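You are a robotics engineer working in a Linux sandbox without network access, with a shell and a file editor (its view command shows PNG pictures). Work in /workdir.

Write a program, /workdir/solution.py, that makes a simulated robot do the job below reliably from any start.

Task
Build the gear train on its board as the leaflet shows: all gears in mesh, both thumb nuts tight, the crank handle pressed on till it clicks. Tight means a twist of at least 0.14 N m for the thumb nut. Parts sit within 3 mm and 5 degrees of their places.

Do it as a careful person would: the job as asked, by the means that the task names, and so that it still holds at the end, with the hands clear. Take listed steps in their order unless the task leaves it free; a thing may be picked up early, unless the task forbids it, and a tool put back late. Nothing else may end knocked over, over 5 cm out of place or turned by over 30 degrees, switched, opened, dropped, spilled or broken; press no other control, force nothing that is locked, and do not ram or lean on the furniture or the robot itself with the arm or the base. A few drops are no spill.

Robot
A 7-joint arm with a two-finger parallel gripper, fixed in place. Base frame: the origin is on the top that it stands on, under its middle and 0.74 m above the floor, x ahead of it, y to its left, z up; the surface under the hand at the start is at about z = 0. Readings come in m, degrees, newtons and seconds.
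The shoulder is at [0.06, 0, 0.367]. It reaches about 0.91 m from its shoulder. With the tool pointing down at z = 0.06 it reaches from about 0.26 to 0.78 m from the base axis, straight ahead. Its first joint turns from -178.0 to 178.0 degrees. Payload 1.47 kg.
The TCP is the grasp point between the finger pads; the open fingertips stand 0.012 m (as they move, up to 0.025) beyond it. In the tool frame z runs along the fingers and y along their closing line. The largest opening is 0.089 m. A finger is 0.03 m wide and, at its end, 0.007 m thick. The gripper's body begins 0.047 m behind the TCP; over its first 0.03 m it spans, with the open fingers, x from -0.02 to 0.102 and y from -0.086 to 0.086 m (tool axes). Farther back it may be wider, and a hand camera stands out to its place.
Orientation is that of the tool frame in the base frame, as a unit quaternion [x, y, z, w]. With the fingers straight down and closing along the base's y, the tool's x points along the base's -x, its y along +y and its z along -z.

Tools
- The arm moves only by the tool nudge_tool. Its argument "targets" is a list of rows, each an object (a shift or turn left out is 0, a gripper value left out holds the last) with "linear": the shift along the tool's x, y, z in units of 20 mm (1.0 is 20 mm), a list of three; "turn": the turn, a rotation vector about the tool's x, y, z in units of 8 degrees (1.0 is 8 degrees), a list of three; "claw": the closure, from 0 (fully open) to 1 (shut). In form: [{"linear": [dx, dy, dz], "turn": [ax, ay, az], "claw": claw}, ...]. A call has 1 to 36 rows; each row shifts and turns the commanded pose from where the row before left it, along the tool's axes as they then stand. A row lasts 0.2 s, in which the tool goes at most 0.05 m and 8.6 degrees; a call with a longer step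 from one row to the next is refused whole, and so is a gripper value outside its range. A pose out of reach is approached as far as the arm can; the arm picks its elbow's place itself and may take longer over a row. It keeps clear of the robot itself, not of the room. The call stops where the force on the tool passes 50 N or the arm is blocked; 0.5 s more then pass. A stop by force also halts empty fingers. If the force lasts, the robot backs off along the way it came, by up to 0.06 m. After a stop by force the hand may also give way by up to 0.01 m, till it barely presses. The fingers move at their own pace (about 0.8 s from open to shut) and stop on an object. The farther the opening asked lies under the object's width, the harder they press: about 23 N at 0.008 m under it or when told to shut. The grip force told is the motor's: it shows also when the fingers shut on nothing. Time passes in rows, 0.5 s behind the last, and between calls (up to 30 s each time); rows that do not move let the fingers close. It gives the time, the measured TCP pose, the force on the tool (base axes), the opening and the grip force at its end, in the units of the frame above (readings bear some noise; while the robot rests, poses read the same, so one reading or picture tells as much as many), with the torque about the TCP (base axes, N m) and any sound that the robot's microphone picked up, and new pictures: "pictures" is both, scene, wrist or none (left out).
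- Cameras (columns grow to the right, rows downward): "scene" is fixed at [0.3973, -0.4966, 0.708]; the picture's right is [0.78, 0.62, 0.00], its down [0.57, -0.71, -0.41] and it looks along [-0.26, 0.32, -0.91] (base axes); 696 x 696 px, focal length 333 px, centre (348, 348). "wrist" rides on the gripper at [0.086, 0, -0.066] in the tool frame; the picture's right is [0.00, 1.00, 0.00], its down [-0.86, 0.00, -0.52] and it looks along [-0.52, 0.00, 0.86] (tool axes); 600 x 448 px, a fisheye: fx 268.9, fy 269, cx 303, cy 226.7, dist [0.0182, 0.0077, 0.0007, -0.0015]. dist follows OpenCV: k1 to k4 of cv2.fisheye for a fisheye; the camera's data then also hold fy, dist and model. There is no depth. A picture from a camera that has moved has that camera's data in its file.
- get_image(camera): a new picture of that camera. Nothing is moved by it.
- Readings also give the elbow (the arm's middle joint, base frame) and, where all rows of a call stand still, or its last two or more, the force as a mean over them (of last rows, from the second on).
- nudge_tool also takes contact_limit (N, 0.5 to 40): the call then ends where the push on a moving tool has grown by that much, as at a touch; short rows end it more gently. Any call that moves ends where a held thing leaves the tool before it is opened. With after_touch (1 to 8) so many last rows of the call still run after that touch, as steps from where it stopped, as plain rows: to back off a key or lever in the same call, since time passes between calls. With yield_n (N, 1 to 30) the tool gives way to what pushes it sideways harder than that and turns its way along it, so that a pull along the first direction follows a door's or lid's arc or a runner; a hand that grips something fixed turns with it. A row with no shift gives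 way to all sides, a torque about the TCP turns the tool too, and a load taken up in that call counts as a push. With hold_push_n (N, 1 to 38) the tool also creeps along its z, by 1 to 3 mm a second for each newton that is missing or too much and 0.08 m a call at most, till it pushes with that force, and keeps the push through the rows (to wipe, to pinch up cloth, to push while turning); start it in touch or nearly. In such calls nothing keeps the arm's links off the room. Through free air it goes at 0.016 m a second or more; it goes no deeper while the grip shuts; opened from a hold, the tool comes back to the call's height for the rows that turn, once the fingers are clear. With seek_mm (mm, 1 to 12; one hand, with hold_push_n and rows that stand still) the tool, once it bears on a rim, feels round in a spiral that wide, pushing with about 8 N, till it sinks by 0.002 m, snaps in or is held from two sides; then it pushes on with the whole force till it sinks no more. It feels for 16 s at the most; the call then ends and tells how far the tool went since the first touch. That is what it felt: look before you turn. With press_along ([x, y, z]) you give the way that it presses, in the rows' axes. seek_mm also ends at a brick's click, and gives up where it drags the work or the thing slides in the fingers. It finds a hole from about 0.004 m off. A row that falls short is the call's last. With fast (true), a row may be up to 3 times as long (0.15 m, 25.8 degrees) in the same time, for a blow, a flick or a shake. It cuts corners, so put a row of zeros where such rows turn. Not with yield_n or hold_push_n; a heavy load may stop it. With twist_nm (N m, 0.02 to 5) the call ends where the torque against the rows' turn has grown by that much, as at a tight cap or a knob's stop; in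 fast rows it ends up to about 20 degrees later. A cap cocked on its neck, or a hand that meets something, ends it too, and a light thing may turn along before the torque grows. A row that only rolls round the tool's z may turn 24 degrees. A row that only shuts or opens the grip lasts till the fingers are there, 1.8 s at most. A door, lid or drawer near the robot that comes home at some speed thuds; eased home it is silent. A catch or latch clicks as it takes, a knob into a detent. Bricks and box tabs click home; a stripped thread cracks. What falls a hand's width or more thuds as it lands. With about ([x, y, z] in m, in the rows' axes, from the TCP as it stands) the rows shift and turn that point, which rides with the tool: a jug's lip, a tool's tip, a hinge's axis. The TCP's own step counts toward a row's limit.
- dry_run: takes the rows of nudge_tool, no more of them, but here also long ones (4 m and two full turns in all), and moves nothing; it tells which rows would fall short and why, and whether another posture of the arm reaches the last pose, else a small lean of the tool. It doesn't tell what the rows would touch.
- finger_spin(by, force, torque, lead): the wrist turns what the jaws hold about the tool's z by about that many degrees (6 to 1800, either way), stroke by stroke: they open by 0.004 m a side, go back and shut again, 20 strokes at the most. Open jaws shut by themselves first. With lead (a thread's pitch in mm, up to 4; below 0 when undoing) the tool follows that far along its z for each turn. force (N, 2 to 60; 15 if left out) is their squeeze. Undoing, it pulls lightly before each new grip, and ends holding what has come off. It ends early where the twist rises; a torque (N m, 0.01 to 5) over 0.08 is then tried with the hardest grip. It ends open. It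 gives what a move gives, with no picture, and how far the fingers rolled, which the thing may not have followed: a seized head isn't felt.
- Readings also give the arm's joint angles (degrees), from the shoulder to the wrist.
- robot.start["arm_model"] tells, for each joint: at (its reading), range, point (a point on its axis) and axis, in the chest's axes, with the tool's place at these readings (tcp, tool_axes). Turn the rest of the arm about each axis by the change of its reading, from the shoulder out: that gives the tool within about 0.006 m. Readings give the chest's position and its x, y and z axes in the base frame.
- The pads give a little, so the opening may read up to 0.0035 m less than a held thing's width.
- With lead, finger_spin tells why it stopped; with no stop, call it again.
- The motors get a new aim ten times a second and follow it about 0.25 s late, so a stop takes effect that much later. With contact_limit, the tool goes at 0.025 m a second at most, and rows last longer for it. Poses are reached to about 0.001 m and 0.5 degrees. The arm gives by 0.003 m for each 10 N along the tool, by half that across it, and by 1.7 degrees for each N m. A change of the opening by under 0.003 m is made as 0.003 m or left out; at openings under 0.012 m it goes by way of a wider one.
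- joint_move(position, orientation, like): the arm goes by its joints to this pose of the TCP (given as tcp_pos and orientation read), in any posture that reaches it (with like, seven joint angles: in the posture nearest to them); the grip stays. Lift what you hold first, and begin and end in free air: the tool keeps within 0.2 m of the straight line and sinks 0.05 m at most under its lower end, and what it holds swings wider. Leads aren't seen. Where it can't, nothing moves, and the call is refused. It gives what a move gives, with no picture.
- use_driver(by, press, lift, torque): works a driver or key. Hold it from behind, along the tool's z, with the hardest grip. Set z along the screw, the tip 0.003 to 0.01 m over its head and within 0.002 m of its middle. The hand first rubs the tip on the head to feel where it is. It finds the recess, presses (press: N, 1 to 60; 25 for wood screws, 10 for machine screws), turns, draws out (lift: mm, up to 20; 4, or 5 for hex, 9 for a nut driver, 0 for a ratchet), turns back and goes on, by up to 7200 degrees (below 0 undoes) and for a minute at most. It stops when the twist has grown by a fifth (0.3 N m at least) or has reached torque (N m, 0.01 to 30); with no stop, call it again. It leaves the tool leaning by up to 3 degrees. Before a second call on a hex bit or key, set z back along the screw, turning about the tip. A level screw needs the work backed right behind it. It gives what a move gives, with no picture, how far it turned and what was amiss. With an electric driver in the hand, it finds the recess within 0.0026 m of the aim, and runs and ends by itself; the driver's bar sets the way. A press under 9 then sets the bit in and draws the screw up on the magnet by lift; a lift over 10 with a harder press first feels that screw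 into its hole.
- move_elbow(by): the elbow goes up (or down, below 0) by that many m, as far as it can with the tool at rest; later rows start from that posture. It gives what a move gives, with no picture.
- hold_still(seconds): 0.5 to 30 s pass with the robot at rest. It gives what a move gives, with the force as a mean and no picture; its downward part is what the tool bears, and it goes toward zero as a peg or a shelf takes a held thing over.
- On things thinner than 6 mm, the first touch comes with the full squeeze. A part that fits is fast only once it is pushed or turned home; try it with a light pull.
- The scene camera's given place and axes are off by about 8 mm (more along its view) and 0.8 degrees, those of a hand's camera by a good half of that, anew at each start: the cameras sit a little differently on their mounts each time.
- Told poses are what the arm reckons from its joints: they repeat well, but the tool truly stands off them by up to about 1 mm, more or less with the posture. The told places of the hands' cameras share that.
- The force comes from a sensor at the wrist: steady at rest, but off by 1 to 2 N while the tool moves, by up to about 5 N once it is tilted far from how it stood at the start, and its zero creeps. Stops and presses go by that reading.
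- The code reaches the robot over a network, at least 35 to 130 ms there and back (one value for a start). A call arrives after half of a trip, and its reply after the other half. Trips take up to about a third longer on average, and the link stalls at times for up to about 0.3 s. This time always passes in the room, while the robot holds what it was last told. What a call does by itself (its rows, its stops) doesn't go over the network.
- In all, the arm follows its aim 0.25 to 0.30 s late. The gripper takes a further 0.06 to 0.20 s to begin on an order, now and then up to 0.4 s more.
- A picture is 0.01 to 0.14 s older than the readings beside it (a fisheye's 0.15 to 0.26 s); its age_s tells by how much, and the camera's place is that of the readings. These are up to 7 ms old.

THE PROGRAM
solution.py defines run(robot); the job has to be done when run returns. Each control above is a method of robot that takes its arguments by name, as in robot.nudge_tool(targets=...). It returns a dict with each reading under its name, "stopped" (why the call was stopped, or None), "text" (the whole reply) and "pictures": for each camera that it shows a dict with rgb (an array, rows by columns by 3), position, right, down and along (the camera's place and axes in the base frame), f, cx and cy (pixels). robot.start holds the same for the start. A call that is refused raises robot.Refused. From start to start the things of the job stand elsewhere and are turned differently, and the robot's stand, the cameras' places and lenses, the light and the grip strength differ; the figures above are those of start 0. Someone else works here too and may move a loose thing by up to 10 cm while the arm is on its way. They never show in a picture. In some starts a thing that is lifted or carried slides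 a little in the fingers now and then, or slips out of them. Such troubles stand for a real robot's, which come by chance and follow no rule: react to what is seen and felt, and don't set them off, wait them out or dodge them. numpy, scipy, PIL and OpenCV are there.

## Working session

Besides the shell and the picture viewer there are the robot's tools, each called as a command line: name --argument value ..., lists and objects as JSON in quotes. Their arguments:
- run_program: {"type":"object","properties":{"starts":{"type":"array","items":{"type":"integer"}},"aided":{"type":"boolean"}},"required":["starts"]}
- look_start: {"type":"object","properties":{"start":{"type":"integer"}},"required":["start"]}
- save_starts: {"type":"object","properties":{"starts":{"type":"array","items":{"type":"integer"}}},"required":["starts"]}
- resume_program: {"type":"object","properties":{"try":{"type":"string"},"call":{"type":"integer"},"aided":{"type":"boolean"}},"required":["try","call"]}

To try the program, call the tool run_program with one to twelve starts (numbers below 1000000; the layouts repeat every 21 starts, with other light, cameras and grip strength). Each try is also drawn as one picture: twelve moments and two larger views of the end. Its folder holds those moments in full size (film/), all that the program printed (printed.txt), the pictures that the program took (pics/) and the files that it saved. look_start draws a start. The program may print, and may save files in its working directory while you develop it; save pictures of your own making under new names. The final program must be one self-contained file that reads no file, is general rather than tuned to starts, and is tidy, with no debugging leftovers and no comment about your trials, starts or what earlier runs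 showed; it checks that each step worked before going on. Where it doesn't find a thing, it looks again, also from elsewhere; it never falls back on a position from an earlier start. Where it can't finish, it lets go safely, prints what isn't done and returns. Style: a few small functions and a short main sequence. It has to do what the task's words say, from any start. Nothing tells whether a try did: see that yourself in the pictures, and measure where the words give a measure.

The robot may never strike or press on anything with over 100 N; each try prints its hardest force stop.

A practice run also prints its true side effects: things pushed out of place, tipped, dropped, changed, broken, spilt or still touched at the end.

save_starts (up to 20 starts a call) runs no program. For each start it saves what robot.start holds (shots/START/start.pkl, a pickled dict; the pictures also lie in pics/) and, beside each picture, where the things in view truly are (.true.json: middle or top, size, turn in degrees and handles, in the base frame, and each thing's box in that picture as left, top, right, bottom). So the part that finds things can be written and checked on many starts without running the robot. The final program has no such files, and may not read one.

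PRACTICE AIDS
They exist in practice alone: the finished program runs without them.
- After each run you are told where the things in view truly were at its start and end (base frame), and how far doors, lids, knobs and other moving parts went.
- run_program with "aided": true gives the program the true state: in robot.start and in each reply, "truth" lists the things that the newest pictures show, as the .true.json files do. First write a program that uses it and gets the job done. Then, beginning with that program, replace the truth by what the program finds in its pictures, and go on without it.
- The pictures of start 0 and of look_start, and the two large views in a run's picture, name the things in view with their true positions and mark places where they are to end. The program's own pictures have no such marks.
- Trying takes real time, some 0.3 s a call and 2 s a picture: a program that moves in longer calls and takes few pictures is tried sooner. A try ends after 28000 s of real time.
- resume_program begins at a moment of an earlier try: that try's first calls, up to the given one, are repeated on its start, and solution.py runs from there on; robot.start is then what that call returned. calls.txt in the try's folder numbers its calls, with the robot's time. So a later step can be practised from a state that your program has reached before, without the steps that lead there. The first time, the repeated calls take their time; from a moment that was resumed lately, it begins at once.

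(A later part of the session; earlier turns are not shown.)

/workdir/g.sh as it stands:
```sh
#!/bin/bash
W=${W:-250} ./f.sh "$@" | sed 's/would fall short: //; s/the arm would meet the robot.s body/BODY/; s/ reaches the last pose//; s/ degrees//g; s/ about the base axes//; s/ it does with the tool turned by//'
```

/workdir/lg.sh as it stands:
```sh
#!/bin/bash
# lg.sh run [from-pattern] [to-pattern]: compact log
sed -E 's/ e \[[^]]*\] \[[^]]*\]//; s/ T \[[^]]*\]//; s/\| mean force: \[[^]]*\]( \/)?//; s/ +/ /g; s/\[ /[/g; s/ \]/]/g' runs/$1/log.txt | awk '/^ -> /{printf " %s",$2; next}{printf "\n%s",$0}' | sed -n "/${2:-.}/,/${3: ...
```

run_program --starts '[100,101,102,103,104,105,106,107,108,109,110,111]'

```text
start 100: the program ran to its end; ended at 1348 s after 726 calls; force stops 0; side effects: none; picture: runs/034_start100/film.png
truly, at the start (base frame, m): drive pinion middle [0.345, -0.371, 0.029], turned -53.0 degrees; double gear middle [0.465, 0.29, 0.011], turned -71.0 degrees; double gear middle [0.311, 0.182, 0.011], turned 160.0 degrees; double gear middle [0.275, 0.308, 0.011], turned -68.0 degrees; output gear middle [0.387, 0.019, 0.012], turned 28.0 degrees; short spacer middle [0.382, -0.501, 0.006], turned -27.0 degrees; short spacer middle [0.201, -0.564, 0.006], turned -103.0 degrees; medium spacer middle [0.328, -0.456, 0.012], turned -107.0 degrees; medium spacer middle [0.26, -0.601, 0.012], turned -25.0 degrees; long spacer middle [0.273, -0.437, 0.017], turned 139.0 degrees; bridge bar middle [0.396, -0.168, 0.005], turned 39.0 degrees; hand crank middle [0.257, -0.377, 0.011], turned 92.0 degrees; output pointer middle [0.203, -0.507, 0.005], turned 71.0 degrees; thumb nut middle [0.15, -0.193, 0.007], turned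 180.0 degrees; thumb nut middle [0.529, -0.426, 0.007], turned 103.0 degrees; crank handle middle [0.153, -0.447, 0.009], turned -130.0 degrees
truly, at the end (base frame, m): drive pinion middle [0.26, -0.045, 0.05], turned -30.0 degrees; double gear middle [0.26, -0.097, 0.032], turned -168.0 degrees; double gear middle [0.26, -0.15, 0.043], turned 67.0 degrees; double gear middle [0.26, -0.202, 0.055], turned 165.0 degrees; output gear middle [0.26, -0.255, 0.067], turned -30.0 degrees; medium spacer middle [0.26, -0.097, 0.055], turned 36.0 degrees; bridge bar middle [0.26, -0.15, 0.071], turned -90.0 degrees; hand crank middle [0.26, -0.032, 0.079], turned 90.0 degrees; output pointer middle [0.26, -0.267, 0.073], turned -90.0 degrees; thumb nut middle [0.26, -0.097, 0.084], turned -140.0 degrees; thumb nut middle [0.26, -0.203, 0.084], turned 157.0 degrees; crank handle middle [0.26, -0.015, 0.09], turned 153.0 degrees; gear train leaflet middle [0.579, -0.15, 0.133], turned -90.0 degrees
built 15 |

start 101: the program ran to its end; ended at 1345 s after 741 calls; force stops 0; side effects: none; picture: runs/034_start101/film.png
truly, at the start (base frame, m): drive pinion middle [0.386, -0.12, 0.029], turned -164.0 degrees; double gear middle [0.387, 0.335, 0.011], turned -19.0 degrees; double gear middle [0.118, -0.168, 0.011], turned -84.0 degrees; double gear middle [0.187, 0.192, 0.011], turned 159.0 degrees; output gear middle [0.382, 0.108, 0.012], turned 35.0 degrees; short spacer middle [0.341, -0.524, 0.006], turned 54.0 degrees; short spacer middle [0.174, -0.382, 0.006], turned -97.0 degrees; medium spacer middle [0.301, -0.37, 0.012], turned 13.0 degrees; medium spacer middle [0.462, -0.564, 0.012], turned 31.0 degrees; long spacer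 middle [0.347, -0.409, 0.017], turned 2.0 degrees; bridge bar middle [0.4, -0.312, 0.005], turned 150.0 degrees; hand crank middle [0.394, -0.208, 0.011], turned 3.0 degrees; output pointer middle [0.344, -0.652, 0.005], turned 157.0 degrees; thumb nut middle [0.291, -0.532, 0.007], turned 47.0 degrees; thumb nut middle [0.293, -0.458, 0.007], turned -9.0 degrees; crank handle middle [0.11, -0.347, 0.009], turned 137.0 degrees
truly, at the end (base frame, m): drive pinion middle [0.26, -0.045, 0.05], turned -149.0 degrees; double gear middle [0.26, -0.097, 0.032], turned -108.0 degrees; double gear middle [0.26, -0.15, 0.043], turned -54.0 degrees; double gear middle [0.26, -0.203, 0.055], turned 46.0 degrees; output gear middle [0.26, -0.255, 0.067], turned -30.0 degrees; medium spacer middle [0.26, -0.097, 0.055], turned 75.0 degrees; bridge bar middle [0.26, -0.15, 0.071], turned 90.0 degrees; hand crank middle [0.26, -0.032, 0.079], turned 91.0 degrees; output pointer middle [0.26, -0.267, 0.073], turned -90.0 degrees; thumb nut middle [0.26, -0.203, 0.084], turned 97.0 degrees; thumb nut middle [0.26, -0.097, 0.084], turned 34.0 degrees; crank handle middle [0.26, -0.015, 0.09], turned 180.0 degrees; gear train leaflet middle [0.58, -0.134, 0.133], turned -90.0 degrees
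built 15 | Setback: the red gear is no longer where it was | Setback: the output gear has slid in the fingers

start 102: the program ran to its end; ended at 1414 s after 775 calls; force stops 0; side effects: none; picture: runs/034_start102/film.png
truly, at the start (base frame, m): drive pinion middle [0.573, -0.055, 0.029], turned 100.0 degrees; double gear middle [0.085, 0.4, 0.011], turned -19.0 degrees; double gear middle [0.19, 0.142, 0.011], turned -9.0 degrees; double gear middle [0.27, 0.272, 0.011], turned 118.0 degrees; output gear middle [0.469, 0.045, 0.012], turned -27.0 degrees; short spacer middle [0.712, -0.252, 0.006], turned 4.0 degrees; short spacer middle [0.422, -0.261, 0.006], turned -59.0 degrees; medium spacer middle [0.592, -0.194, 0.012], turned 179.0 degrees; medium spacer middle [0.352, -0.305, 0.012], turned 98.0 degrees; long spacer middle [0.615, -0.263, 0.017], turned -176.0 degrees; bridge bar middle [0.318, -0.078, 0.005], turned -35.0 degrees; hand crank middle [0.732, -0.185, 0.011], turned -90.0 degrees; output pointer middle [0.762, -0.334, 0.005], turned -81.0 degrees; thumb nut middle [0.64, -0.317, 0.007], turned -179.0 degrees; thumb nut middle [0.656, -0.425, 0.007], turned 172.0 degrees; crank handle middle [0.371, -0.158, 0.009], turned -120.0 degrees
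truly, at the end (base frame, m): drive pinion middle [0.321, 0.046, 0.05], turned 136.0 degrees; double gear middle [0.358, 0.009, 0.032], turned -124.0 degrees; double gear middle [0.396, -0.028, 0.043], turned -67.0 degrees; double gear middle [0.433, -0.066, 0.055], turned 30.0 degrees; output gear middle [0.471, -0.103, 0.067], turned -45.0 degrees; medium spacer middle [0.359, 0.009, 0.055], turned 179.0 degrees; bridge bar middle [0.396, -0.028, 0.071], turned -45.0 degrees; hand crank middle [0.313, 0.055, 0.079], turned 136.0 degrees; output pointer middle [0.479, -0.111, 0.073], turned -45.0 degrees; thumb nut middle [0.359, 0.009, 0.084], turned -159.0 degrees; thumb nut middle [0.433, -0.066, 0.084], turned -158.0 degrees; crank handle middle [0.3, 0.067, 0.09], turned -146.0 degrees; gear train leaflet middle [0.601, 0.173, 0.133], turned -48.0 degrees
built 15 | Setback: something is in the way of the bridge bar | Setback: something is in the way of the bridge bar

start 103: the program ran to its end; ended at 1356 s after 739 calls; force stops 0; side effects: none; picture: runs/034_start103/film.png
truly, at the start (base frame, m): drive pinion middle [0.367, -0.183, 0.029], turned -150.0 degrees; double gear middle [0.451, 0.145, 0.011], turned 178.0 degrees; double gear middle [0.2, 0.022, 0.011], turned -26.0 degrees; double gear middle [0.235, 0.216, 0.011], turned -37.0 degrees; output gear middle [0.333, 0.048, 0.012], turned -169.0 degrees; short spacer middle [0.38, -0.467, 0.006], turned -30.0 degrees; short spacer middle [0.319, -0.373, 0.006], turned 47.0 degrees; medium spacer middle [0.37, -0.311, 0.012], turned 107.0 degrees; medium spacer middle [0.319, -0.692, 0.012], turned -86.0 degrees; long spacer middle [0.202, -0.772, 0.017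], turned -128.0 degrees; bridge bar middle [0.283, -0.493, 0.005], turned -117.0 degrees; hand crank middle [0.397, -0.615, 0.011], turned 24.0 degrees; output pointer middle [0.106, -0.677, 0.005], turned 163.0 degrees; thumb nut middle [0.207, -0.517, 0.007], turned -115.0 degrees; thumb nut middle [0.126, -0.457, 0.007], turned -164.0 degrees; crank handle middle [0.165, -0.569, 0.009], turned -111.0 degrees
truly, at the end (base frame, m): drive pinion middle [0.21, -0.145, 0.05], turned -90.0 degrees; double gear middle [0.21, -0.197, 0.032], turned 72.0 degrees; double gear middle [0.21, -0.25, 0.043], turned -113.0 degrees; double gear middle [0.21, -0.303, 0.055], turned -136.0 degrees; output gear middle [0.21, -0.355, 0.067], turned 91.0 degrees; medium spacer middle [0.21, -0.197, 0.055], turned -118.0 degrees; bridge bar middle [0.21, -0.25, 0.071], turned -90.0 degrees; hand crank middle [0.21, -0.132, 0.079], turned 90.0 degrees; output pointer middle [0.21, -0.367, 0.073], turned -90.0 degrees; thumb nut middle [0.21, -0.303, 0.084], turned -82.0 degrees; thumb nut middle [0.21, -0.197, 0.084], turned -81.0 degrees; crank handle middle [0.21, -0.115, 0.09], turned -166.0 degrees; gear train leaflet middle [0.513, -0.214, 0.133], turned -92.0 degrees
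built 15 |

start 104: the program ran to its end; ended at 1359 s after 704 calls; force stops 0; side effects: none; picture: runs/034_start104/film.png
truly, at the start (base frame, m): drive pinion middle [0.47, 0.096, 0.029], turned 14.0 degrees; double gear middle [0.18, 0.513, 0.011], turned 109.0 degrees; double gear middle [0.02, 0.285, 0.011], turned 4.0 degrees; double gear middle [0.017, 0.508, 0.011], turned 136.0 degrees; output gear middle [0.151, 0.331, 0.012], turned -52.0 degrees; short spacer middle [0.499, -0.071, 0.006], turned -82.0 degrees; short spacer middle [0.226, -0.034, 0.006], turned -39.0 degrees; medium spacer middle [0.412, -0.172, 0.012], turned 158.0 degrees; medium spacer middle [0.391, -0.212, 0.012], turned -144.0 degrees; long spacer middle [0.422, -0.049, 0.017], turned -171.0 degrees; bridge bar middle [0.305, 0.255, 0.005], turned 98.0 degrees; hand crank middle [0.646, 0.026, 0.011], turned 171.0 degrees; output pointer middle [0.625, -0.172, 0.005], turned 14.0 degrees; thumb nut middle [0.582, -0.022, 0.007], turned 17.0 degrees; thumb nut middle [0.447, -0.003, 0.007], turned 65.0 degrees; crank handle middle [0.361, -0.133, 0.009], turned 104.0 degrees
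truly, at the end (base frame, m): drive pinion middle [0.18, 0.188, 0.05], turned 16.0 degrees; double gear middle [0.217, 0.15, 0.032], turned 116.0 degrees; double gear middle [0.254, 0.113, 0.043], turned -127.0 degrees; double gear middle [0.292, 0.076, 0.055], turned 90.0 degrees; output gear middle [0.329, 0.039, 0.067], turned -104.0 degrees; short spacer middle [0.254, 0.113, 0.06], turned -24.0 degrees; medium spacer middle [0.217, 0.15, 0.055], turned -67.0 degrees; bridge bar middle [0.255, 0.113, 0.071], turned -45.0 degrees; hand crank middle [0.171, 0.196, 0.079], turned 136.0 degrees; output pointer middle [0.338, 0.03, 0.073], turned -45.0 degrees; thumb nut middle [0.292, 0.076, 0.084], turned 23.0 degrees; thumb nut middle [0.217, 0.15, 0.084], turned 81.0 degrees; crank handle middle [0.159, 0.208, 0.09], turned 150.0 degrees; gear train leaflet middle [0.502, 0.312, 0.133], turned -45.0 degrees
built 15 | Setback: the red gear is not in the fingers

start 105: the program ran to its end; ended at 1277 s after 669 calls; force stops 0; side effects: none; picture: runs/034_start105/film.png
truly, at the start (base frame, m): drive pinion middle [0.41, 0.07, 0.029], turned -125.0 degrees; double gear middle [0.378, 0.309, 0.011], turned -39.0 degrees; double gear middle [0.175, 0.114, 0.011], turned -62.0 degrees; double gear middle [0.212, 0.346, 0.011], turned -172.0 degrees; output gear middle [0.334, 0.17, 0.012], turned 109.0 degrees; short spacer middle [0.331, -0.346, 0.006], turned -13.0 degrees; short spacer middle [0.418, -0.234, 0.006], turned 90.0 degrees; medium spacer middle [0.326, -0.411, 0.012], turned -156.0 degrees; medium spacer middle [0.36, -0.562, 0.012], turned 124.0 degrees; long spacer middle [0.39, -0.516, 0.017], turned -134.0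 degrees; bridge bar middle [0.397, -0.105, 0.005], turned -54.0 degrees; hand crank middle [0.161, -0.638, 0.011], turned -139.0 degrees; output pointer middle [0.408, -0.452, 0.005], turned 87.0 degrees; thumb nut middle [0.191, -0.358, 0.007], turned -17.0 degrees; thumb nut middle [0.344, -0.466, 0.007], turned 66.0 degrees; crank handle middle [0.374, -0.374, 0.009], turned -126.0 degrees
truly, at the end (base frame, m): drive pinion middle [0.26, -0.045, 0.05], turned -150.0 degrees; double gear middle [0.26, -0.097, 0.032], turned -167.0 degrees; double gear middle [0.26, -0.15, 0.043], turned -173.0 degrees; double gear middle [0.26, -0.202, 0.055], turned 45.0 degrees; output gear middle [0.26, -0.255, 0.067], turned 29.0 degrees; medium spacer middle [0.26, -0.097, 0.055], turned 169.0 degrees; bridge bar middle [0.26, -0.15, 0.071], turned -90.0 degrees; hand crank middle [0.26, -0.032, 0.079], turned 90.0 degrees; output pointer middle [0.26, -0.267, 0.073], turned -91.0 degrees; thumb nut middle [0.26, -0.097, 0.084], turned 37.0 degrees; thumb nut middle [0.26, -0.203, 0.084], turned 97.0 degrees; crank handle middle [0.26, -0.015, 0.09], turned 31.0 degrees; gear train leaflet middle [0.572, -0.147, 0.133], turned -89.0 degrees
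built 15 |

start 106: the program ran to its end; ended at 1367 s after 733 calls; force stops 0; side effects: none; picture: runs/034_start106/film.png
truly, at the start (base frame, m): drive pinion middle [0.436, 0.17, 0.029], turned 31.0 degrees; double gear middle [0.109, 0.474, 0.011], turned -3.0 degrees; double gear middle [0.333, 0.229, 0.011], turned -59.0 degrees; double gear middle [0.036, 0.344, 0.011], turned -43.0 degrees; output gear middle [0.165, 0.299, 0.012], turned -1.0 degrees; short spacer middle [0.414, 0.121, 0.006], turned -77.0 degrees; short spacer middle [0.469, 0.108, 0.006], turned 106.0 degrees; medium spacer middle [0.526, -0.378, 0.012], turned 138.0 degrees; medium spacer middle [0.641, -0.268, 0.012], turned 176.0 degrees; long spacer middle [0.504, -0.208, 0.017], turned 7.0 degrees; bridge bar middle [0.644, -0.035, 0.005], turned -39.0 degrees; hand crank middle [0.683, -0.151, 0.011], turned -78.0 degrees; output pointer middle [0.807, -0.256, 0.005], turned 79.0 degrees; thumb nut middle [0.536, 0.043, 0.007], turned -59.0 degrees; thumb nut middle [0.58, -0.168, 0.007], turned 144.0 degrees; crank handle middle [0.563, -0.062, 0.009], turned 139.0 degrees
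truly, at the end (base frame, m): drive pinion middle [0.251, 0.117, 0.05], turned 15.0 degrees; double gear middle [0.288, 0.08, 0.032], turned -123.0 degrees; double gear middle [0.325, 0.043, 0.043], turned -128.0 degrees; double gear middle [0.362, 0.005, 0.055], turned -150.0 degrees; output gear middle [0.4, -0.032, 0.067], turned -45.0 degrees; medium spacer middle [0.288, 0.08, 0.055], turned -124.0 degrees; bridge bar middle [0.325, 0.042, 0.071], turned -45.0 degrees; hand crank middle [0.242, 0.126, 0.079], turned 135.0 degrees; output pointer middle [0.408, -0.04, 0.073], turned -45.0 degrees; thumb nut middle [0.288, 0.08, 0.084], turned -38.0 degrees; thumb nut middle [0.363, 0.005, 0.084], turned -160.0 degrees; crank handle middle [0.23, 0.138, 0.09], turned 5.0 degrees; gear train leaflet middle [0.551, 0.268, 0.133], turned -45.0 degrees
built 15 | Setback: the pinion has slid in the fingers

start 107: the program ran to its end; ended at 1370 s after 757 calls; force stops 0; side effects: none; picture: runs/034_start107/film.png
truly, at the start (base frame, m): drive pinion middle [0.373, -0.166, 0.029], turned -30.0 degrees; double gear middle [0.488, 0.08, 0.011], turned -105.0 degrees; double gear middle [0.2, -0.058, 0.011], turned -39.0 degrees; double gear middle [0.269, 0.083, 0.011], turned -21.0 degrees; output gear middle [0.338, -0.041, 0.012], turned -75.0 degrees; short spacer middle [0.281, -0.585, 0.006], turned 176.0 degrees; short spacer middle [0.233, -0.659, 0.006], turned 76.0 degrees; medium spacer middle [0.151, -0.305, 0.012], turned -170.0 degrees; medium spacer middle [0.299, -0.544, 0.012], turned -128.0 degrees; long spacer middle [0.434, -0.382, 0.017], turned -26.0 degrees; bridge bar middle [0.12, -0.491, 0.005], turned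 -96.0 degrees; hand crank middle [0.186, -0.58, 0.011], turned 153.0 degrees; output pointer middle [0.435, -0.708, 0.005], turned -110.0 degrees; thumb nut middle [0.399, -0.258, 0.007], turned -34.0 degrees; thumb nut middle [0.559, -0.587, 0.007], turned 100.0 degrees; crank handle middle [0.424, -0.483, 0.009], turned 143.0 degrees
truly, at the end (base frame, m): drive pinion middle [0.26, -0.195, 0.05], turned -30.0 degrees; double gear middle [0.26, -0.247, 0.032], turned -168.0 degrees; double gear middle [0.26, -0.3, 0.043], turned -112.0 degrees; double gear middle [0.26, -0.352, 0.055], turned -75.0 degrees; output gear middle [0.26, -0.405, 0.067], turned -149.0 degrees; bridge bar middle [0.26, -0.3, 0.071], turned -90.0 degrees; hand crank middle [0.26, -0.182, 0.079], turned 90.0 degrees; output pointer middle [0.26, -0.417, 0.073], turned -90.0 degrees; thumb nut middle [0.26, -0.247, 0.084], turned -81.0 degrees; thumb nut middle [0.26, -0.353, 0.084], turned 37.0 degrees; crank handle middle [0.26, -0.165, 0.09], turned 10.0 degrees; gear train leaflet middle [0.579, -0.314, 0.133], turned -89.0 degrees
built 15 |

start 108: the program ran to its end; ended at 1378 s after 721 calls; force stops 0; side effects: none; picture: runs/034_start108/film.png
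truly, at the start (base frame, m): drive pinion middle [0.339, -0.072, 0.029], turned 83.0 degrees; double gear middle [0.398, 0.202, 0.011], turned 44.0 degrees; double gear middle [0.2, 0.056, 0.011], turned -48.0 degrees; double gear middle [0.263, 0.213, 0.011], turned 10.0 degrees; output gear middle [0.39, 0.053, 0.012], turned -93.0 degrees; short spacer middle [0.238, -0.455, 0.006], turned 3.0 degrees; short spacer middle [0.213, -0.402, 0.006], turned -77.0 degrees; medium spacer middle [0.312, -0.729, 0.012], turned 134.0 degrees; medium spacer middle [0.372, -0.497, 0.012], turned 54.0 degrees; long spacer middle [0.033, -0.233, 0.017], turned -22.0 degrees; bridge bar middle [0.345, -0.356, 0.005], turned 42.0 degrees; hand crank middle [0.313, -0.503, 0.011], turned 119.0 degrees; output pointer middle [0.052, -0.461, 0.005], turned 156.0 degrees; thumb nut middle [0.311, -0.148, 0.007], turned -131.0 degrees; thumb nut middle [0.207, -0.597, 0.007], turned -115.0 degrees; crank handle middle [0.42, -0.654, 0.009], turned -141.0 degrees
truly, at the end (base frame, m): drive pinion middle [0.21, -0.095, 0.05], turned 90.0 degrees; double gear middle [0.21, -0.147, 0.032], turned -49.0 degrees; double gear middle [0.21, -0.2, 0.043], turned -172.0 degrees; double gear middle [0.21, -0.252, 0.055], turned -75.0 degrees; output gear middle [0.21, -0.305, 0.067], turned 150.0 degrees; medium spacer middle [0.21, -0.147, 0.055], turned -91.0 degrees; bridge bar middle [0.21, -0.2, 0.071], turned 90.0 degrees; hand crank middle [0.21, -0.082, 0.079], turned 90.0 degrees; output pointer middle [0.21, -0.317, 0.073], turned -90.0 degrees; thumb nut middle [0.21, -0.147, 0.084], turned -141.0 degrees; thumb nut middle [0.21, -0.253, 0.084], turned -141.0 degrees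; crank handle middle [0.21, -0.065, 0.09], turned 55.0 degrees; gear train leaflet middle [0.521, -0.243, 0.133], turned -89.0 degrees
built 15 |

start 109: the program ran to its end; ended at 512 s after 281 calls; force stops 0; side effects: none; picture: runs/034_start109/film.png
truly, at the start (base frame, m): drive pinion middle [0.372, -0.066, 0.029], turned -37.0 degrees; double gear middle [0.463, 0.185, 0.011], turned 167.0 degrees; double gear middle [0.215, 0.096, 0.011], turned -50.0 degrees; double gear middle [0.169, 0.222, 0.011], turned -58.0 degrees; output gear middle [0.401, 0.032, 0.012], turned -130.0 degrees; short spacer middle [0.281, -0.398, 0.006], turned -172.0 degrees; short spacer middle [0.194, -0.53, 0.006], turned -98.0 degrees; medium spacer middle [0.403, -0.428, 0.012], turned -76.0 degrees; medium spacer middle [0.198, -0.667, 0.012], turned -79.0 degrees; long spacer middle [0.154, -0.265, 0.017], turned 5.0 degrees; bridge bar middle [0.406, -0.234, 0.005], turned -54.0 degrees; hand crank middle [0.007, -0.277, 0.011], turned -172.0 degrees; output pointer middle [0.222, -0.739, 0.005], turned -71.0 degrees; thumb nut middle [0.348, -0.46, 0.007], turned -26.0 degrees; thumb nut middle [0.413, -0.334, 0.007], turned 130.0 degrees; crank handle middle [0.212, -0.43, 0.009], turned -90.0 degrees
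truly, at the end (base frame, m): drive pinion middle [0.651, 0.254, 0.013], turned 111.0 degrees; double gear middle [0.463, 0.185, 0.011], turned 167.0 degrees; double gear middle [0.215, 0.096, 0.011], turned -50.0 degrees; double gear middle [0.169, 0.222, 0.011], turned -58.0 degrees; output gear middle [0.401, 0.032, 0.012], turned -130.0 degrees; short spacer middle [0.26, -0.2, 0.027], turned -127.0 degrees; short spacer middle [0.194, -0.53, 0.006], turned -98.0 degrees; medium spacer middle [0.26, -0.253, 0.033], turned -76.0 degrees; medium spacer middle [0.198, -0.667, 0.012], turned -79.0 degrees; long spacer middle [0.26, -0.305, 0.038], turned 20.0 degrees; bridge bar middle [0.406, -0.234, 0.005], turned -54.0 degrees; hand crank middle [0.007, -0.277, 0.011], turned -172.0 degrees; output pointer middle [0.222, -0.739, 0.005], turned -71.0 degrees; thumb nut middle [0.348, -0.46, 0.007], turned -26.0 degrees; thumb nut middle [0.413, -0.334, 0.007], turned 130.0 degrees; crank handle middle [0.212, -0.43, 0.009], turned -90.0 degrees
built 3 | Setback: the pinion is not in the fingers | Setback: the pinion is no longer where it was | Setback: the pinion is not in the fingers | Setback: the pinion cannot be grasped where it is | Setback: the pinion cannot be grasped where it is | Setback: the pinion cannot be grasped where it is | Setback: the pinion cannot be grasped where it is | Setback: the pinion cannot be grasped where it is | Not done: pinion, blue gear, red gear, green gear, output gear, medium

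start 110: the program ran to its end; ended at 1347 s after 731 calls; force stops 0; side effects: none; picture: runs/034_start110/film.png
truly, at the start (base frame, m): drive pinion middle [0.364, -0.352, 0.029], turned -10.0 degrees; double gear middle [0.395, 0.059, 0.011], turned -169.0 degrees; double gear middle [0.381, -0.124, 0.011], turned -8.0 degrees; double gear middle [0.27, 0.157, 0.011], turned -30.0 degrees; output gear middle [0.381, -0.241, 0.012], turned -168.0 degrees; short spacer middle [0.303, -0.758, 0.006], turned -14.0 degrees; short spacer middle [0.322, -0.58, 0.006], turned 120.0 degrees; medium spacer middle [0.251, -0.761, 0.012], turned 90.0 degrees; medium spacer middle [0.342, -0.69, 0.012], turned -17.0 degrees; long spacer middle [0.424, -0.32, 0.017], turned -64.0 degrees; bridge bar middle [0.153, -0.312, 0.005], turned 75.0 degrees; hand crank middle [0.351, -0.477, 0.011], turned 86.0 degrees; output pointer middle [0.395, -0.585, 0.005], turned -28.0 degrees; thumb nut middle [0.301, -0.529, 0.007], turned 128.0 degrees; thumb nut middle [0.267, -0.655, 0.007], turned 170.0 degrees; crank handle middle [0.176, -0.558, 0.009], turned -107.0 degrees
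truly, at the end (base frame, m): drive pinion middle [0.26, -0.194, 0.05], turned 28.0 degrees; double gear middle [0.26, -0.247, 0.032], turned 133.0 degrees; double gear middle [0.26, -0.3, 0.043], turned -53.0 degrees; double gear middle [0.26, -0.353, 0.055], turned -135.0 degrees; output gear middle [0.26, -0.405, 0.067], turned 150.0 degrees; bridge bar middle [0.26, -0.3, 0.071], turned 90.0 degrees; hand crank middle [0.26, -0.182, 0.079], turned 88.0 degrees; output pointer middle [0.26, -0.417, 0.073], turned -90.0 degrees; thumb nut middle [0.26, -0.247, 0.084], turned 155.0 degrees; thumb nut middle [0.26, -0.353, 0.084], turned 160.0 degrees; crank handle middle [0.261, -0.165, 0.09], turned 147.0 degrees; gear train leaflet middle [0.578, -0.308, 0.133], turned -90.0 degrees
built 15 | Setback: the handle is no longer where it was

start 111: the program ran to its end; ended at 1579 s after 1096 calls; force stops 6, the hardest at 50 N; side effects: none; picture: runs/034_start111/film.png
truly, at the start (base frame, m): drive pinion middle [0.373, 0.119, 0.029], turned -161.0 degrees; double gear middle [0.464, 0.278, 0.011], turned 116.0 degrees; double gear middle [0.17, 0.12, 0.011], turned -37.0 degrees; double gear middle [0.205, 0.289, 0.011], turned -55.0 degrees; output gear middle [0.406, 0.012, 0.012], turned 172.0 degrees; short spacer middle [0.383, -0.462, 0.006], turned 128.0 degrees; short spacer middle [0.39, -0.358, 0.006], turned -112.0 degrees; medium spacer middle [0.166, -0.103, 0.012], turned -110.0 degrees; medium spacer middle [0.139, -0.169, 0.012], turned -147.0 degrees; long spacer middle [0.364, -0.212, 0.017], turned -153.0 degrees; bridge bar middle [0.4, -0.289, 0.005], turned 24.0 degrees; hand crank middle [0.418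, -0.098, 0.011], turned 164.0 degrees; output pointer middle [0.436, -0.182, 0.005], turned -97.0 degrees; thumb nut middle [0.395, -0.532, 0.007], turned -39.0 degrees; thumb nut middle [0.211, -0.444, 0.007], turned 113.0 degrees; crank handle middle [0.285, -0.383, 0.009], turned -68.0 degrees
truly, at the end (base frame, m): drive pinion middle [0.373, 0.119, 0.029], turned -161.0 degrees; double gear middle [0.464, 0.278, 0.011], turned 116.0 degrees; double gear middle [0.17, 0.12, 0.011], turned -37.0 degrees; double gear middle [0.205, 0.289, 0.011], turned -55.0 degrees; output gear middle [0.406, 0.012, 0.012], turned 172.0 degrees; short spacer middle [0.107, -0.458, 0.006], turned 125.0 degrees; short spacer middle [0.26, -0.15, 0.027], turned -129.0 degrees; medium spacer middle [0.166, -0.103, 0.012], turned -110.0 degrees; medium spacer middle [0.139, -0.169, 0.012], turned -147.0 degrees; long spacer middle [0.364, -0.212, 0.017], turned -153.0 degrees; bridge bar middle [0.4, -0.289, 0.005], turned 24.0 degrees; hand crank middle [0.418, -0.098, 0.011], turned 164.0 degrees; output pointer middle [0.436, -0.182, 0.005], turned -97.0 degrees; thumb nut middle [0.395, -0.532, 0.007], turned -39.0 degrees; thumb nut middle [0.211, -0.444, 0.007], turned 113.0 degrees; crank handle middle [0.285, -0.383, 0.009], turned -68.0 degrees
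built 0 | Setback: the short spacer is not in the fingers | Setback: the short spacer is not in its place | Setback: the short spacer is not in its place | Setback: the short spacer is not in its place | Setback: the short spacer is not in its place | Setback: the short spacer is not in its place | Setback: the short spacer is not in its place | Setback: the short spacer is not in its place | Not done: short spacer, medium spacer, long spacer, pinion, blue gear,
```

```bash
cd /workdir; cat f.sh; W=220 ./g.sh 034_start109 'STEP pinion 0 0' 'STEP pinion 0 4' | head -70
```

```text
#!/bin/bash
# f.sh run from to : compact log without the routine lines
W=${W:-210} ./lg.sh "$@" | grep -v 'grasp cost 2[06]0\|^ elbow\| board ' | sed -E 's/stopped in row ([0-9]+): the force on the tool.*/TOUCH\1/; s/ (score|share) / /g; s/ TRUE-fit/ T/'
STEP pinion 0 0 t 260.8
 located pinion 0 0.80 0.67 [447. -119.5 29.] 25.219709975433968 x_032_near
 grasp cost 6 (0, -78, 15.5)
 gripped t 287.2 p [446.6 -119.6 72.7] F [-0.2, -0.1, 0.8] w 15.5 27.5 q [4, 22, -18, 142, 21, 18, 62] 
Setback: the pinion is not in the fingers
 t 290.3 p [405.9 -114.1 119.2] F [-0.3, -0.1, 0.4] w 0.0 22.6 q [8, 7, -25, 151, 7, 23, 56] | stopped in row 5: the held thing left the tool; the commanded pose is now the measured one
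STEP pinion 0 1 t 290.3
 searched pinion 0.41 [469.1 -116.96 40.65] tilt 26 
 level [0.43 0.41 0.36 0.35] free 0.39
 resting False [458.43 -115.51 11.83] tilt 25
 grasp cost 51 (22, 12, 15.5)
 gripped t 335.5 p [478.7 -123. 87.6] F [0.3, -1.0, 0.7] w 0.0 21.4 q [-50, 26, 39, 142, 68, -7, -82] 
Setback: the pinion is no longer where it was
 t 336.4 p [485.3 -125.2 99.6] F [0.3, -0.8, 0.7] w 0.0 21.0 q [-42, 22, 31, 142, 64, -2, -76] | 
STEP pinion 0 2 t 336.4
 searched pinion 0.55 [474.8 -114.57 30.62] tilt 51 
 level [0.44 0.4 0.39 0.37] free 0.53
 resting True [484.32 -114.38 21.58] tilt 48
 grasp cost 72 (60, -12, 20)
 grasp cost 79 (60, -104, 20)
 grasp cost 77 (60, -74, 20)
 grasp cost 12 (53, 22, 20)
 gripped t 377.1 p [464.6 -116.8 40.1] F [1.1, -1.9, 2.6] w 19.6 27.9 q [-51, 60, 13, 148, -33, -67, -30] 
 lowered to 17.9, left 1.0 t 388.7 p [569.8 109.4 27.9] F [0.0, -0.2, 0.1] w 19.6 28.5 q [-4, 42, 14, 115, -11, 23, -74] | 
 searched pinion 0.87 [572.02 111.18 11.26] tilt 104 
 level [0.59 0.51 0.34 0.34] free 0.61
 located pinion 1 0.60 0.55 [572.14 109.8 13.2] -85.9683368196889 x_042_near
 grasp cost 74 (60, -100, 20)
 grasp cost 99 (65, -100, 20)
 grasp cost 70 (60, -40, 20)
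 grasp cost 68 (60, -9, 20)
 grasp cost 68 (60, 22, 20)
 grasp cost 76 (60, -131, 20)
 grasp cost 74 (60, -101, 20)
 grasp cost 74 (60, -71, 20)
 grasp cost 74 (25, -18, 62.0)
 grasp cost 75 (30, 2, 62.0)
 gripped t 433.9 p [569.8 109.1 28.5] F [0.3, -1.2, 1.2] w 61.2 28.2 q [27, 46, -21, 132, -30, -30, 32] 
Setback: the pinion is not in the fingers
 t 436.8 p [539.1 152. 82.3] F [0.0, -1.6, 0.6] w 18.1 2.0 q [31, 33, -21, 140, -32, -25, 30] | stopped in row 5: the held thing left the tool; the commanded pose is now the measured one
 lowered to 0.0, left 18.4 t 449.4 p [539.4 152.3 28.7] F [0.2, -1.1, 1.9] w 0.0 23.3 q [32, 45, -20, 135, -27, -32, 29] | TOUCH20
STEP pinion 0 3 t 452.3
 located pinion 1 0.65 0.50 [650.28 253.64 13.19] 19.57005598995004 x_048_near
 grasp cost 70 (60, -40, 20)
 grasp cost 68 (60, -9, 20)
 grasp cost 68 (60, 22, 20)
 grasp cost 76 (60, -131, 20)
 grasp cost 74 (60, -101, 20)
 grasp cost 74 (60, -71, 20)
 grasp cost 152 (65, -14, 20)
 grasp cost 72 (60, -12, 20)
 grasp cost 79 (60, -104, 20)
 grasp cost 77 (60, -74, 20)
 grasp cost 72 (60, -34, 20)
 grasp cost 70 (60, -3, 20)
 grasp cost 76 (60, -95, 20)
 grasp cost 77 (60, -65, 20)
Setback: the pinion cannot be grasped where it is
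 t 482.0 p [588. 229.2 76.6] F [0.5, -1.3, 1.1] w 88.8 0.1 q [33, 41, -14, 127, -21, -24, 24] 
STEP pinion 0 4 t 482.0
```

```bash
cd /workdir && W=220 ./g.sh 034_start111 'STEP short spacer 2 0' 'STEP short spacer 2 3' | head -90
```

```text
STEP short spacer 2 0 t 124.7
 located short spacer 0 0.81 0.76 [390.03 -357.9 5.63] 0.0 x_023_near
 grasp cost 1 (0, 2, 20)
 gripped t 139.8 p [389.6 -358.2 26.3] F [0.1, 0.1, 0.6] w 19.6 23.2 q [-44, 38, -3, 122, 6, 20, -7] 
 in hand [0.6 0.54 0.51 0.57 0.48 0.54 0.15 0.18] [0.23 0.52 0.08] [0.02 0.08 0.07]  x_024_held
 lowered to 68.0, left 1.4 t 150.7 p [259.7 -149.7 95.8] F [0.2, -0.6, 0.9] w 19.6 22.5 q [-32, -4, -6, 173, 1, 11, 7] | 
 lowered to 25.0, left 31.3 t 152.7 p [259.6 -149.5 82.7] F [-1.8, -0.3, 4.3] w 8.1 22.6 q [-30, 0, -6, 172, 5, 7, 4] | stopped in row 7: the held thing left the tool; the commanded pose is now the measured one
Setback: the short spacer is not in the fingers
 t 152.7 p [259.6 -149.5 82.7] F [-1.8, -0.3, 4.3] w 8.1 22.6 q [-30, 0, -6, 172, 5, 7, 4] | stopped in row 7: the held thing left the tool; the commanded pose is now the measured one
 BUMP t 153.9 p [258.8 -148.5 87.5] F [-1.6, 0.4, 2.2] w 8.1 22.9 q [-30, -2, -6, 173, 2, 9, 7] | stops so far: 1, the hardest at 50 N / TOUCH3
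 BUMP t 155.0 p [258.6 -148.5 90.7] F [-1.3, 0.0, 2.9] w 8.1 22.7 q [-31, -3, -6, 173, -1, 10, 9] | stops so far: 2, the hardest at 50 N / TOUCH3
 BUMP t 156.1 p [258.2 -148.1 92.] F [0.6, 1.1, -0.2] w 8.1 22.8 q [-31, -3, -6, 173, -2, 10, 10] | stops so far: 3, the hardest at 50 N / TOUCH3
 BUMP t 157.2 p [257.8 -147.5 93.6] F [0.0, 0.0, 0.3] w 8.1 22.8 q [-31, -4, -6, 173, -3, 11, 10] | stops so far: 4, the hardest at 50 N / TOUCH2
 BUMP t 158.3 p [257.5 -147.3 95.5] F [-0.1, 0.0, 0.3] w 8.1 22.8 q [-31, -5, -6, 174, -3, 11, 10] | stops so far: 5, the hardest at 50 N / TOUCH3
 BUMP t 159.4 p [256.9 -146.7 97.5] F [0.5, -0.3, -1.0] w 8.1 22.4 q [-32, -6, -6, 174, -4, 12, 11] | stops so far: 6, the hardest at 50 N / TOUCH3
 lowered to 0.0, left 71.1 t 160.7 p [256.9 -146.7 97.5] F [-0.2, 0.2, 0.5] w 8.1 23.0 q [-32, -6, -6, 174, -4, 12, 11] | stops so far: 6, the hardest at 50 N / TOUCH3
STEP short spacer 2 1 t 163.4
 located short spacer 0 0.82 0.82 [382.52 -462.48 5.63] 0.0 x_025_near
 grasp cost 1 (0, -5, 20)
 gripped t 177.2 p [382.2 -463.4 26.5] F [-0.4, 0.0, 0.3] w 19.6 22.9 q [-47, 47, -9, 103, 13, 31, -4] stops so far: 6, the hardest at 50 N
 in hand [0.6 0.55 0.52 0.57 0.48 0.55 0.17 0.11] [0.27 0.3 0.08] [0. 0.21 0.03]  x_026_held
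 lowered to 68.0, left -0.7 t 188.9 p [260.9 -150.5 93.9] F [-0.2, 1.5, 0.6] w 20.0 22.9 q [-28, -4, -10, 173, -4, 11, 10] | stops so far: 6, the hardest at 50 N
 lowered to 25.0, left 7.7 t 192.6 p [260.9 -150.4 59.3] F [-0.4, 0.1, 1.0] w 20.0 23.2 q [-33, 9, -1, 171, 9, 0, 2] | stops so far: 6, the hardest at 50 N / TOUCH16
 lowered to 21.0, left 11.7 t 193.8 p [260.9 -150.4 59.3] F [-0.3, -0.2, 1.0] w 20.0 22.5 q [-33, 9, -1, 171, 9, 0, 2] | stops so far: 6, the hardest at 50 N / TOUCH3
 lowered to 21.0, left 11.7 t 195.8 p [260.9 -150.5 59.3] F [-0.2, 0.1, 0.9] w 20.0 23.5 q [-33, 9, -1, 171, 8, 0, 0] | stops so far: 6, the hardest at 50 N / TOUCH3
 lowered to 21.0, left 11.7 t 197.8 p [260.9 -150.4 59.3] F [-0.7, 0.8, 0.9] w 20.0 22.7 q [-32, 9, -1, 171, 11, 0, 3] | stops so far: 6, the hardest at 50 N / TOUCH3
 lowered to 21.0, left 11.7 t 200.0 p [260.9 -150.4 59.3] F [-0.2, 0.1, 0.9] w 20.0 23.1 q [-34, 9, -1, 171, 7, 0, -2] | stops so far: 6, the hardest at 50 N / TOUCH3
 lowered to 21.0, left 11.7 t 202.2 p [260.8 -150.5 59.3] F [-0.7, 0.6, 0.9] w 20.0 23.2 q [-32, 9, -1, 171, 12, 0, 5] | stops so far: 6, the hardest at 50 N / TOUCH3
 inspected short spacer 0.60 [-0.04 -0.02 10.1] yaw 105.0  x_027_seat
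 inspected short spacer 0.73 [-0.06 -0.06 10.96] yaw 105.0  x_028_seat
 inspected short spacer 0.64 [0.08 0.01 10.51] yaw 105.0  x_029_seat
 grasp cost 2 (0, -8, 20)
 gripped t 233.2 p [259.4 -150. 57.9] F [1.5, 1.4, 0.3] w 20.0 22.8 q [-32, 9, 0, 170, 18, 1, -4] stops so far: 6, the hardest at 50 N
 in hand [0.59 0.57 0.55 0.54 0.54 0.54 0.22 0.27] [-0.94 0.39 -0.37] [-0.06 0.16 -0.02]  x_030_held
 lowered to 68.0, left 5.0 t 242.7 p [259.6 -150. 99.] F [0.7, 0.6, -0.1] w 20.0 22.9 q [-19, -6, -21, 173, -8, 13, 13] | stops so far: 6, the hardest at 50 N / TOUCH8
 in hand [0.63 0.58 0.51 0.55 0.46 0.44 0.16 0.28] [0.18 0.48 0.03] [0. 0.17 -0.03]  x_031_held
 lowered to 68.0, left 0.5 t 252.3 p [260.1 -149.6 94.5] F [-0.4, -0.2, 0.1] w 20.0 23.3 q [-18, -4, -21, 172, -5, 12, 11] | stops so far: 6, the hardest at 50 N
 lowered to 25.0, left 6.9 t 256.3 p [260.2 -149.5 57.9] F [-0.3, -0.2, 1.5] w 20.0 23.0 q [-26, 10, -4, 170, 26, 2, -11] | stops so far: 6, the hardest at 50 N / TOUCH17
 lowered to 21.0, left 10.9 t 257.6 p [260.2 -149.6 57.9] F [-0.3, -0.4, 1.5] w 20.0 22.3 q [-26, 10, -4, 170, 26, 2, -11] | stops so far: 6, the hardest at 50 N / TOUCH4
 lowered to 21.0, left 10.9 t 259.6 p [260.1 -149.8 57.9] F [-0.2, -0.2, 1.5] w 20.0 23.2 q [-29, 10, -1, 170, 27, 2, -14] | stops so far: 6, the hardest at 50 N / TOUCH3
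 lowered to 21.0, left 10.9 t 261.7 p [260.2 -149.5 57.9] F [-0.2, 0.0, 1.5] w 20.0 23.3 q [-26, 10, -3, 169, 28, 2, -9] | stops so far: 6, the hardest at 50 N / TOUCH3
 lowered to 21.0, left 10.9 t 263.7 p [260. -149.5 57.9] F [-0.2, -0.2, 1.2] w 20.0 23.6 q [-28, 10, -2, 170, 25, 2, -15] | stops so far: 6, the hardest at 50 N / TOUCH3
 lowered to 21.0, left 10.9 t 265.7 p [260.1 -149.5 57.9] F [0.0, -0.3, 0.9] w 20.0 23.3 q [-26, 10, -2, 169, 30, 2, -7] | stops so far: 6, the hardest at 50 N / TOUCH2
 inspected short spacer 0.49 [0.03 0.07 10.17] yaw 105.0  x_032_seat
 inspected short spacer 0.74 [0.01 0.04 10.78] yaw 105.0  x_033_seat
 inspected short spacer 0.63 [0.07 -0.02 11.18] yaw 105.0  x_034_seat
 grasp cost 2 (0, -8, 20)
 gripped t 297.6 p [260.2 -150.3 58.6] F [0.3, 0.5, 0.3] w 20.0 22.7 q [-29, 10, 0, 170, 27, 0, -12] stops so far: 6, the hardest at 50 N
 in hand [0.57 0.48 0.47 0.56 0.44 0.47 0.14 0.19] [-0.57 0.75 -0.22] [-0.09 0.15 0.04]  x_035_held
 lowered to 68.0, left 0.8 t 308.7 p [260.6 -150.7 95.] F [-1.6, 2.4, 0.9] w 20.0 23.0 q [-10, -4, -31, 173, -9, 11, 13] | stops so far: 6, the hardest at 50 N
 lowered to 25.0, left 7.4 t 312.6 p [260.4 -150.6 58.6] F [-0.3, 0.3, 1.1] w 20.0 23.1 q [-23, 10, -2, 168, 44, 1, -25] | stops so far: 6, the hardest at 50 N / TOUCH17
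 lowered to 21.0, left 11.4 t 313.7 p [260.4 -150.6 58.6] F [-0.1, 0.1, 1.5] w 20.0 22.9 q [-23, 10, -2, 168, 45, 1, -25] | stops so far: 6, the hardest at 50 N / TOUCH2
 lowered to 21.0, left 11.4 t 315.7 p [260.4 -150.7 58.6] F [-0.1, 0.3, 1.3] w 20.0 23.8 q [-23, 10, -2, 168, 43, 1, -27] | stops so far: 6, the hardest at 50 N / TOUCH2
 lowered to 21.0, left 11.4 t 317.5 p [260.3 -150.7 58.6] F [-0.3, 0.8, 1.6] w 20.0 22.8 q [-22, 10, -3, 168, 45, 1, -22] | stops so far: 6, the hardest at 50 N / TOUCH2
 lowered to 21.0, left 11.4 t 319.6 p [260.5 -150.7 58.6] F [-0.1, 0.5, 0.9] w 20.0 23.4 q [-23, 10, -3, 169, 41, 2, -28] | stops so far: 6, the hardest at 50 N / TOUCH3
 lowered to 21.0, left 11.4 t 321.6 p [260.3 -150.6 58.6] F [-0.6, 0.8, 1.9] w 20.0 23.3 q [-22, 10, -3, 168, 46, 1, -20] | stops so far: 6, the hardest at 50 N / TOUCH2
 inspected short spacer 0.59 [-0.01 -0.06 10.43] yaw 105.0  x_036_seat
 inspected short spacer 0.64 [-0.02 -0.07 10.77] yaw 105.0  x_037_seat
 inspected short spacer 0.61 [0.04 0.02 10.39] yaw 105.0  x_038_seat
 grasp cost 2 (0, -8, 20)
 gripped t 355.5 p [260.4 -150.7 58.1] F [0.4, -0.2, -0.3] w 20.0 22.9 q [-15, 11, -8, 167, 52, 2, -30] stops so far: 6, the hardest at 50 N
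Setback: the short spacer is not in its place
 t 356.7 p [260.5 -150.7 69.5] F [0.9, -0.1, -0.7] w 20.0 23.1 q [0, 7, -26, 170, 34, 5, -16] | stops so far: 6, the hardest at 50 N
 lowered to -0.3, left -0.2 t 366.6 p [108.2 -458. 26.2] F [0.2, -0.5, -0.2] w 20.0 22.9 q [-62, 37, -19, 127, 34, 21, -48] | stops so far: 6, the hardest at 50 N
STEP short spacer 2 2 t 369.3
 located short spacer 0 0.81 0.88 [106.99 -457.15 5.63] 0.0 x_039_near
 grasp cost 2 (0, 24, 20)
 gripped t 383.1 p [107.4 -456.7 26.4] F [0.0, -0.3, 0.2] w 20.0 22.9 q [-72, 35, -10, 128, 19, 18, -38] stops so far: 6, the hardest at 50 N
 in hand [0.64 0.58 0.55 0.59 0.51 0.56 0.31 0.23] [0.12 0.41 0.02] [0.01 0.14 -0.06]  x_040_held
 lowered to 68.0, left 0.1 t 393.7 p [260.1 -150.3 94.5] F [0.0, -0.3, -0.1] w 20.0 23.3 q [-31, -4, -6, 173, -2, 12, 10] | stops so far: 6, the hardest at 50 N
 lowered to 25.0, left 7.4 t 397.7 p [260.4 -149.8 58.8] F [0.0, -0.3, 0.7] w 20.0 23.0 q [-34, 9, 0, 171, 7, 1, 3] | stops so far: 6, the hardest at 50 N / TOUCH17
 lowered to 21.0, left 11.5 t 398.9 p [260.4 -149.8 58.9] F [-0.2, -0.4, 0.4] w 20.0 22.8 q [-34, 9, 0, 171, 7, 1, 3] | stops so far: 6, the hardest at 50 N / TOUCH3
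 lowered to 21.0, left 11.5 t 400.9 p [260.4 -149.9 58.9] F [-0.1, -0.1, 0.6] w 20.0 22.6 q [-34, 9, 0, 171, 6, 0, 1] | stops so far: 6, the hardest at 50 N / TOUCH3
 lowered to 21.0, left 11.5 t 402.9 p [260.4 -149.9 58.9] F [0.1, -0.2, 0.9] w 20.0 23.0 q [-34, 9, 0, 171, 9, 1, 5] | stops so far: 6, the hardest at 50 N / TOUCH3
 lowered to 21.0, left 11.5 t 405.1 p [260.5 -149.8 58.9] F [-0.1, -0.4, 0.7] w 20.0 23.3 q [-35, 9, 0, 171, 5, 0, -1] | stops so far: 6, the hardest at 50 N / TOUCH3
 lowered to 21.0, left 11.5 t 407.3 p [260.4 -150. 58.9] F [0.2, -0.2, 0.7] w 20.0 23.1 q [-34, 9, 0, 171, 10, 1, 7] | stops so far: 6, the hardest at 50 N / TOUCH3
 inspected short spacer 0.66 [-0.03 0.01 10.03] yaw 105.0  x_041_seat
 inspected short spacer 0.75 [-0.01 -0.06 10.98] yaw 105.0  x_042_seat
 inspected short spacer 0.64 [0.05 -0.06 11.25] yaw 105.0  x_043_seat
 grasp cost 2 (0, -8, 20)
 gripped t 438.2 p [260.3 -150.4 59.2] F [1.9, 1.9, -0.1] w 20.0 22.9 q [-35, 9, 1, 171, 10, -1, 1] stops so far: 6, the hardest at 50 N
 in hand [0.55 0.48 0.49 0.53 0.39 0.54 0.2 0.18] [-0.39 0.53 -0.15] [0.01 0.18 0.02]  x_044_held
 lowered to 68.0, left 0.5 t 447.9 p [260.1 -150.8 95.3] F [0.2, -0.5, 0.1] w 20.0 22.6 q [-28, -4, -10, 173, -3, 11, 10] | stops so far: 6, the hardest at 50 N
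 lowered to 25.0, left 7.1 t 451.9 p [260.6 -150.9 58.9] F [0.1, -0.1, 1.6] w 20.0 22.6 q [-33, 9, 0, 171, 14, 0, -2] | stops so far: 6, the hardest at 50 N / TOUCH17
 lowered to 21.0, left 11.1 t 453.2 p [260.6 -150.9 58.9] F [0.1, -0.4, 1.0] w 20.0 22.6 q [-33, 9, 0, 171, 14, 0, -2] | stops so far: 6, the hardest at 50 N / TOUCH4
 lowered to 21.0, left 11.1 t 455.2 p [260.7 -150.9 58.9] F [0.1, -0.5, 0.8] w 20.0 22.6 q [-34, 9, 0, 171, 12, 0, -4] | stops so far: 6, the hardest at 50 N / TOUCH3
 lowered to 21.0, left 11.1 t 457.0 p [260.6 -150.9 58.9] F [-0.5, -0.2, 0.7] w 20.0 23.3 q [-33, 9, 0, 171, 15, 0, 0] | stops so far: 6, the hardest at 50 N / TOUCH3
 lowered to 21.0, left 11.1 t 459.3 p [260.9 -150.8 58.9] F [0.0, -0.3, 0.8] w 20.0 23.0 q [-34, 9, 0, 171, 11, 0, -6] | stops so far: 6, the hardest at 50 N / TOUCH4
 lowered to 21.0, left 11.1 t 461.3 p [260.6 -150.9 58.9] F [0.2, -0.4, 0.6] w 20.0 22.9 q [-33, 9, 0, 171, 16, 0, 2] | stops so far: 6, the hardest at 50 N / TOUCH2
 inspected short spacer 0.58 [-0.04 -0.02 10.46] yaw 105.0  x_045_seat
```

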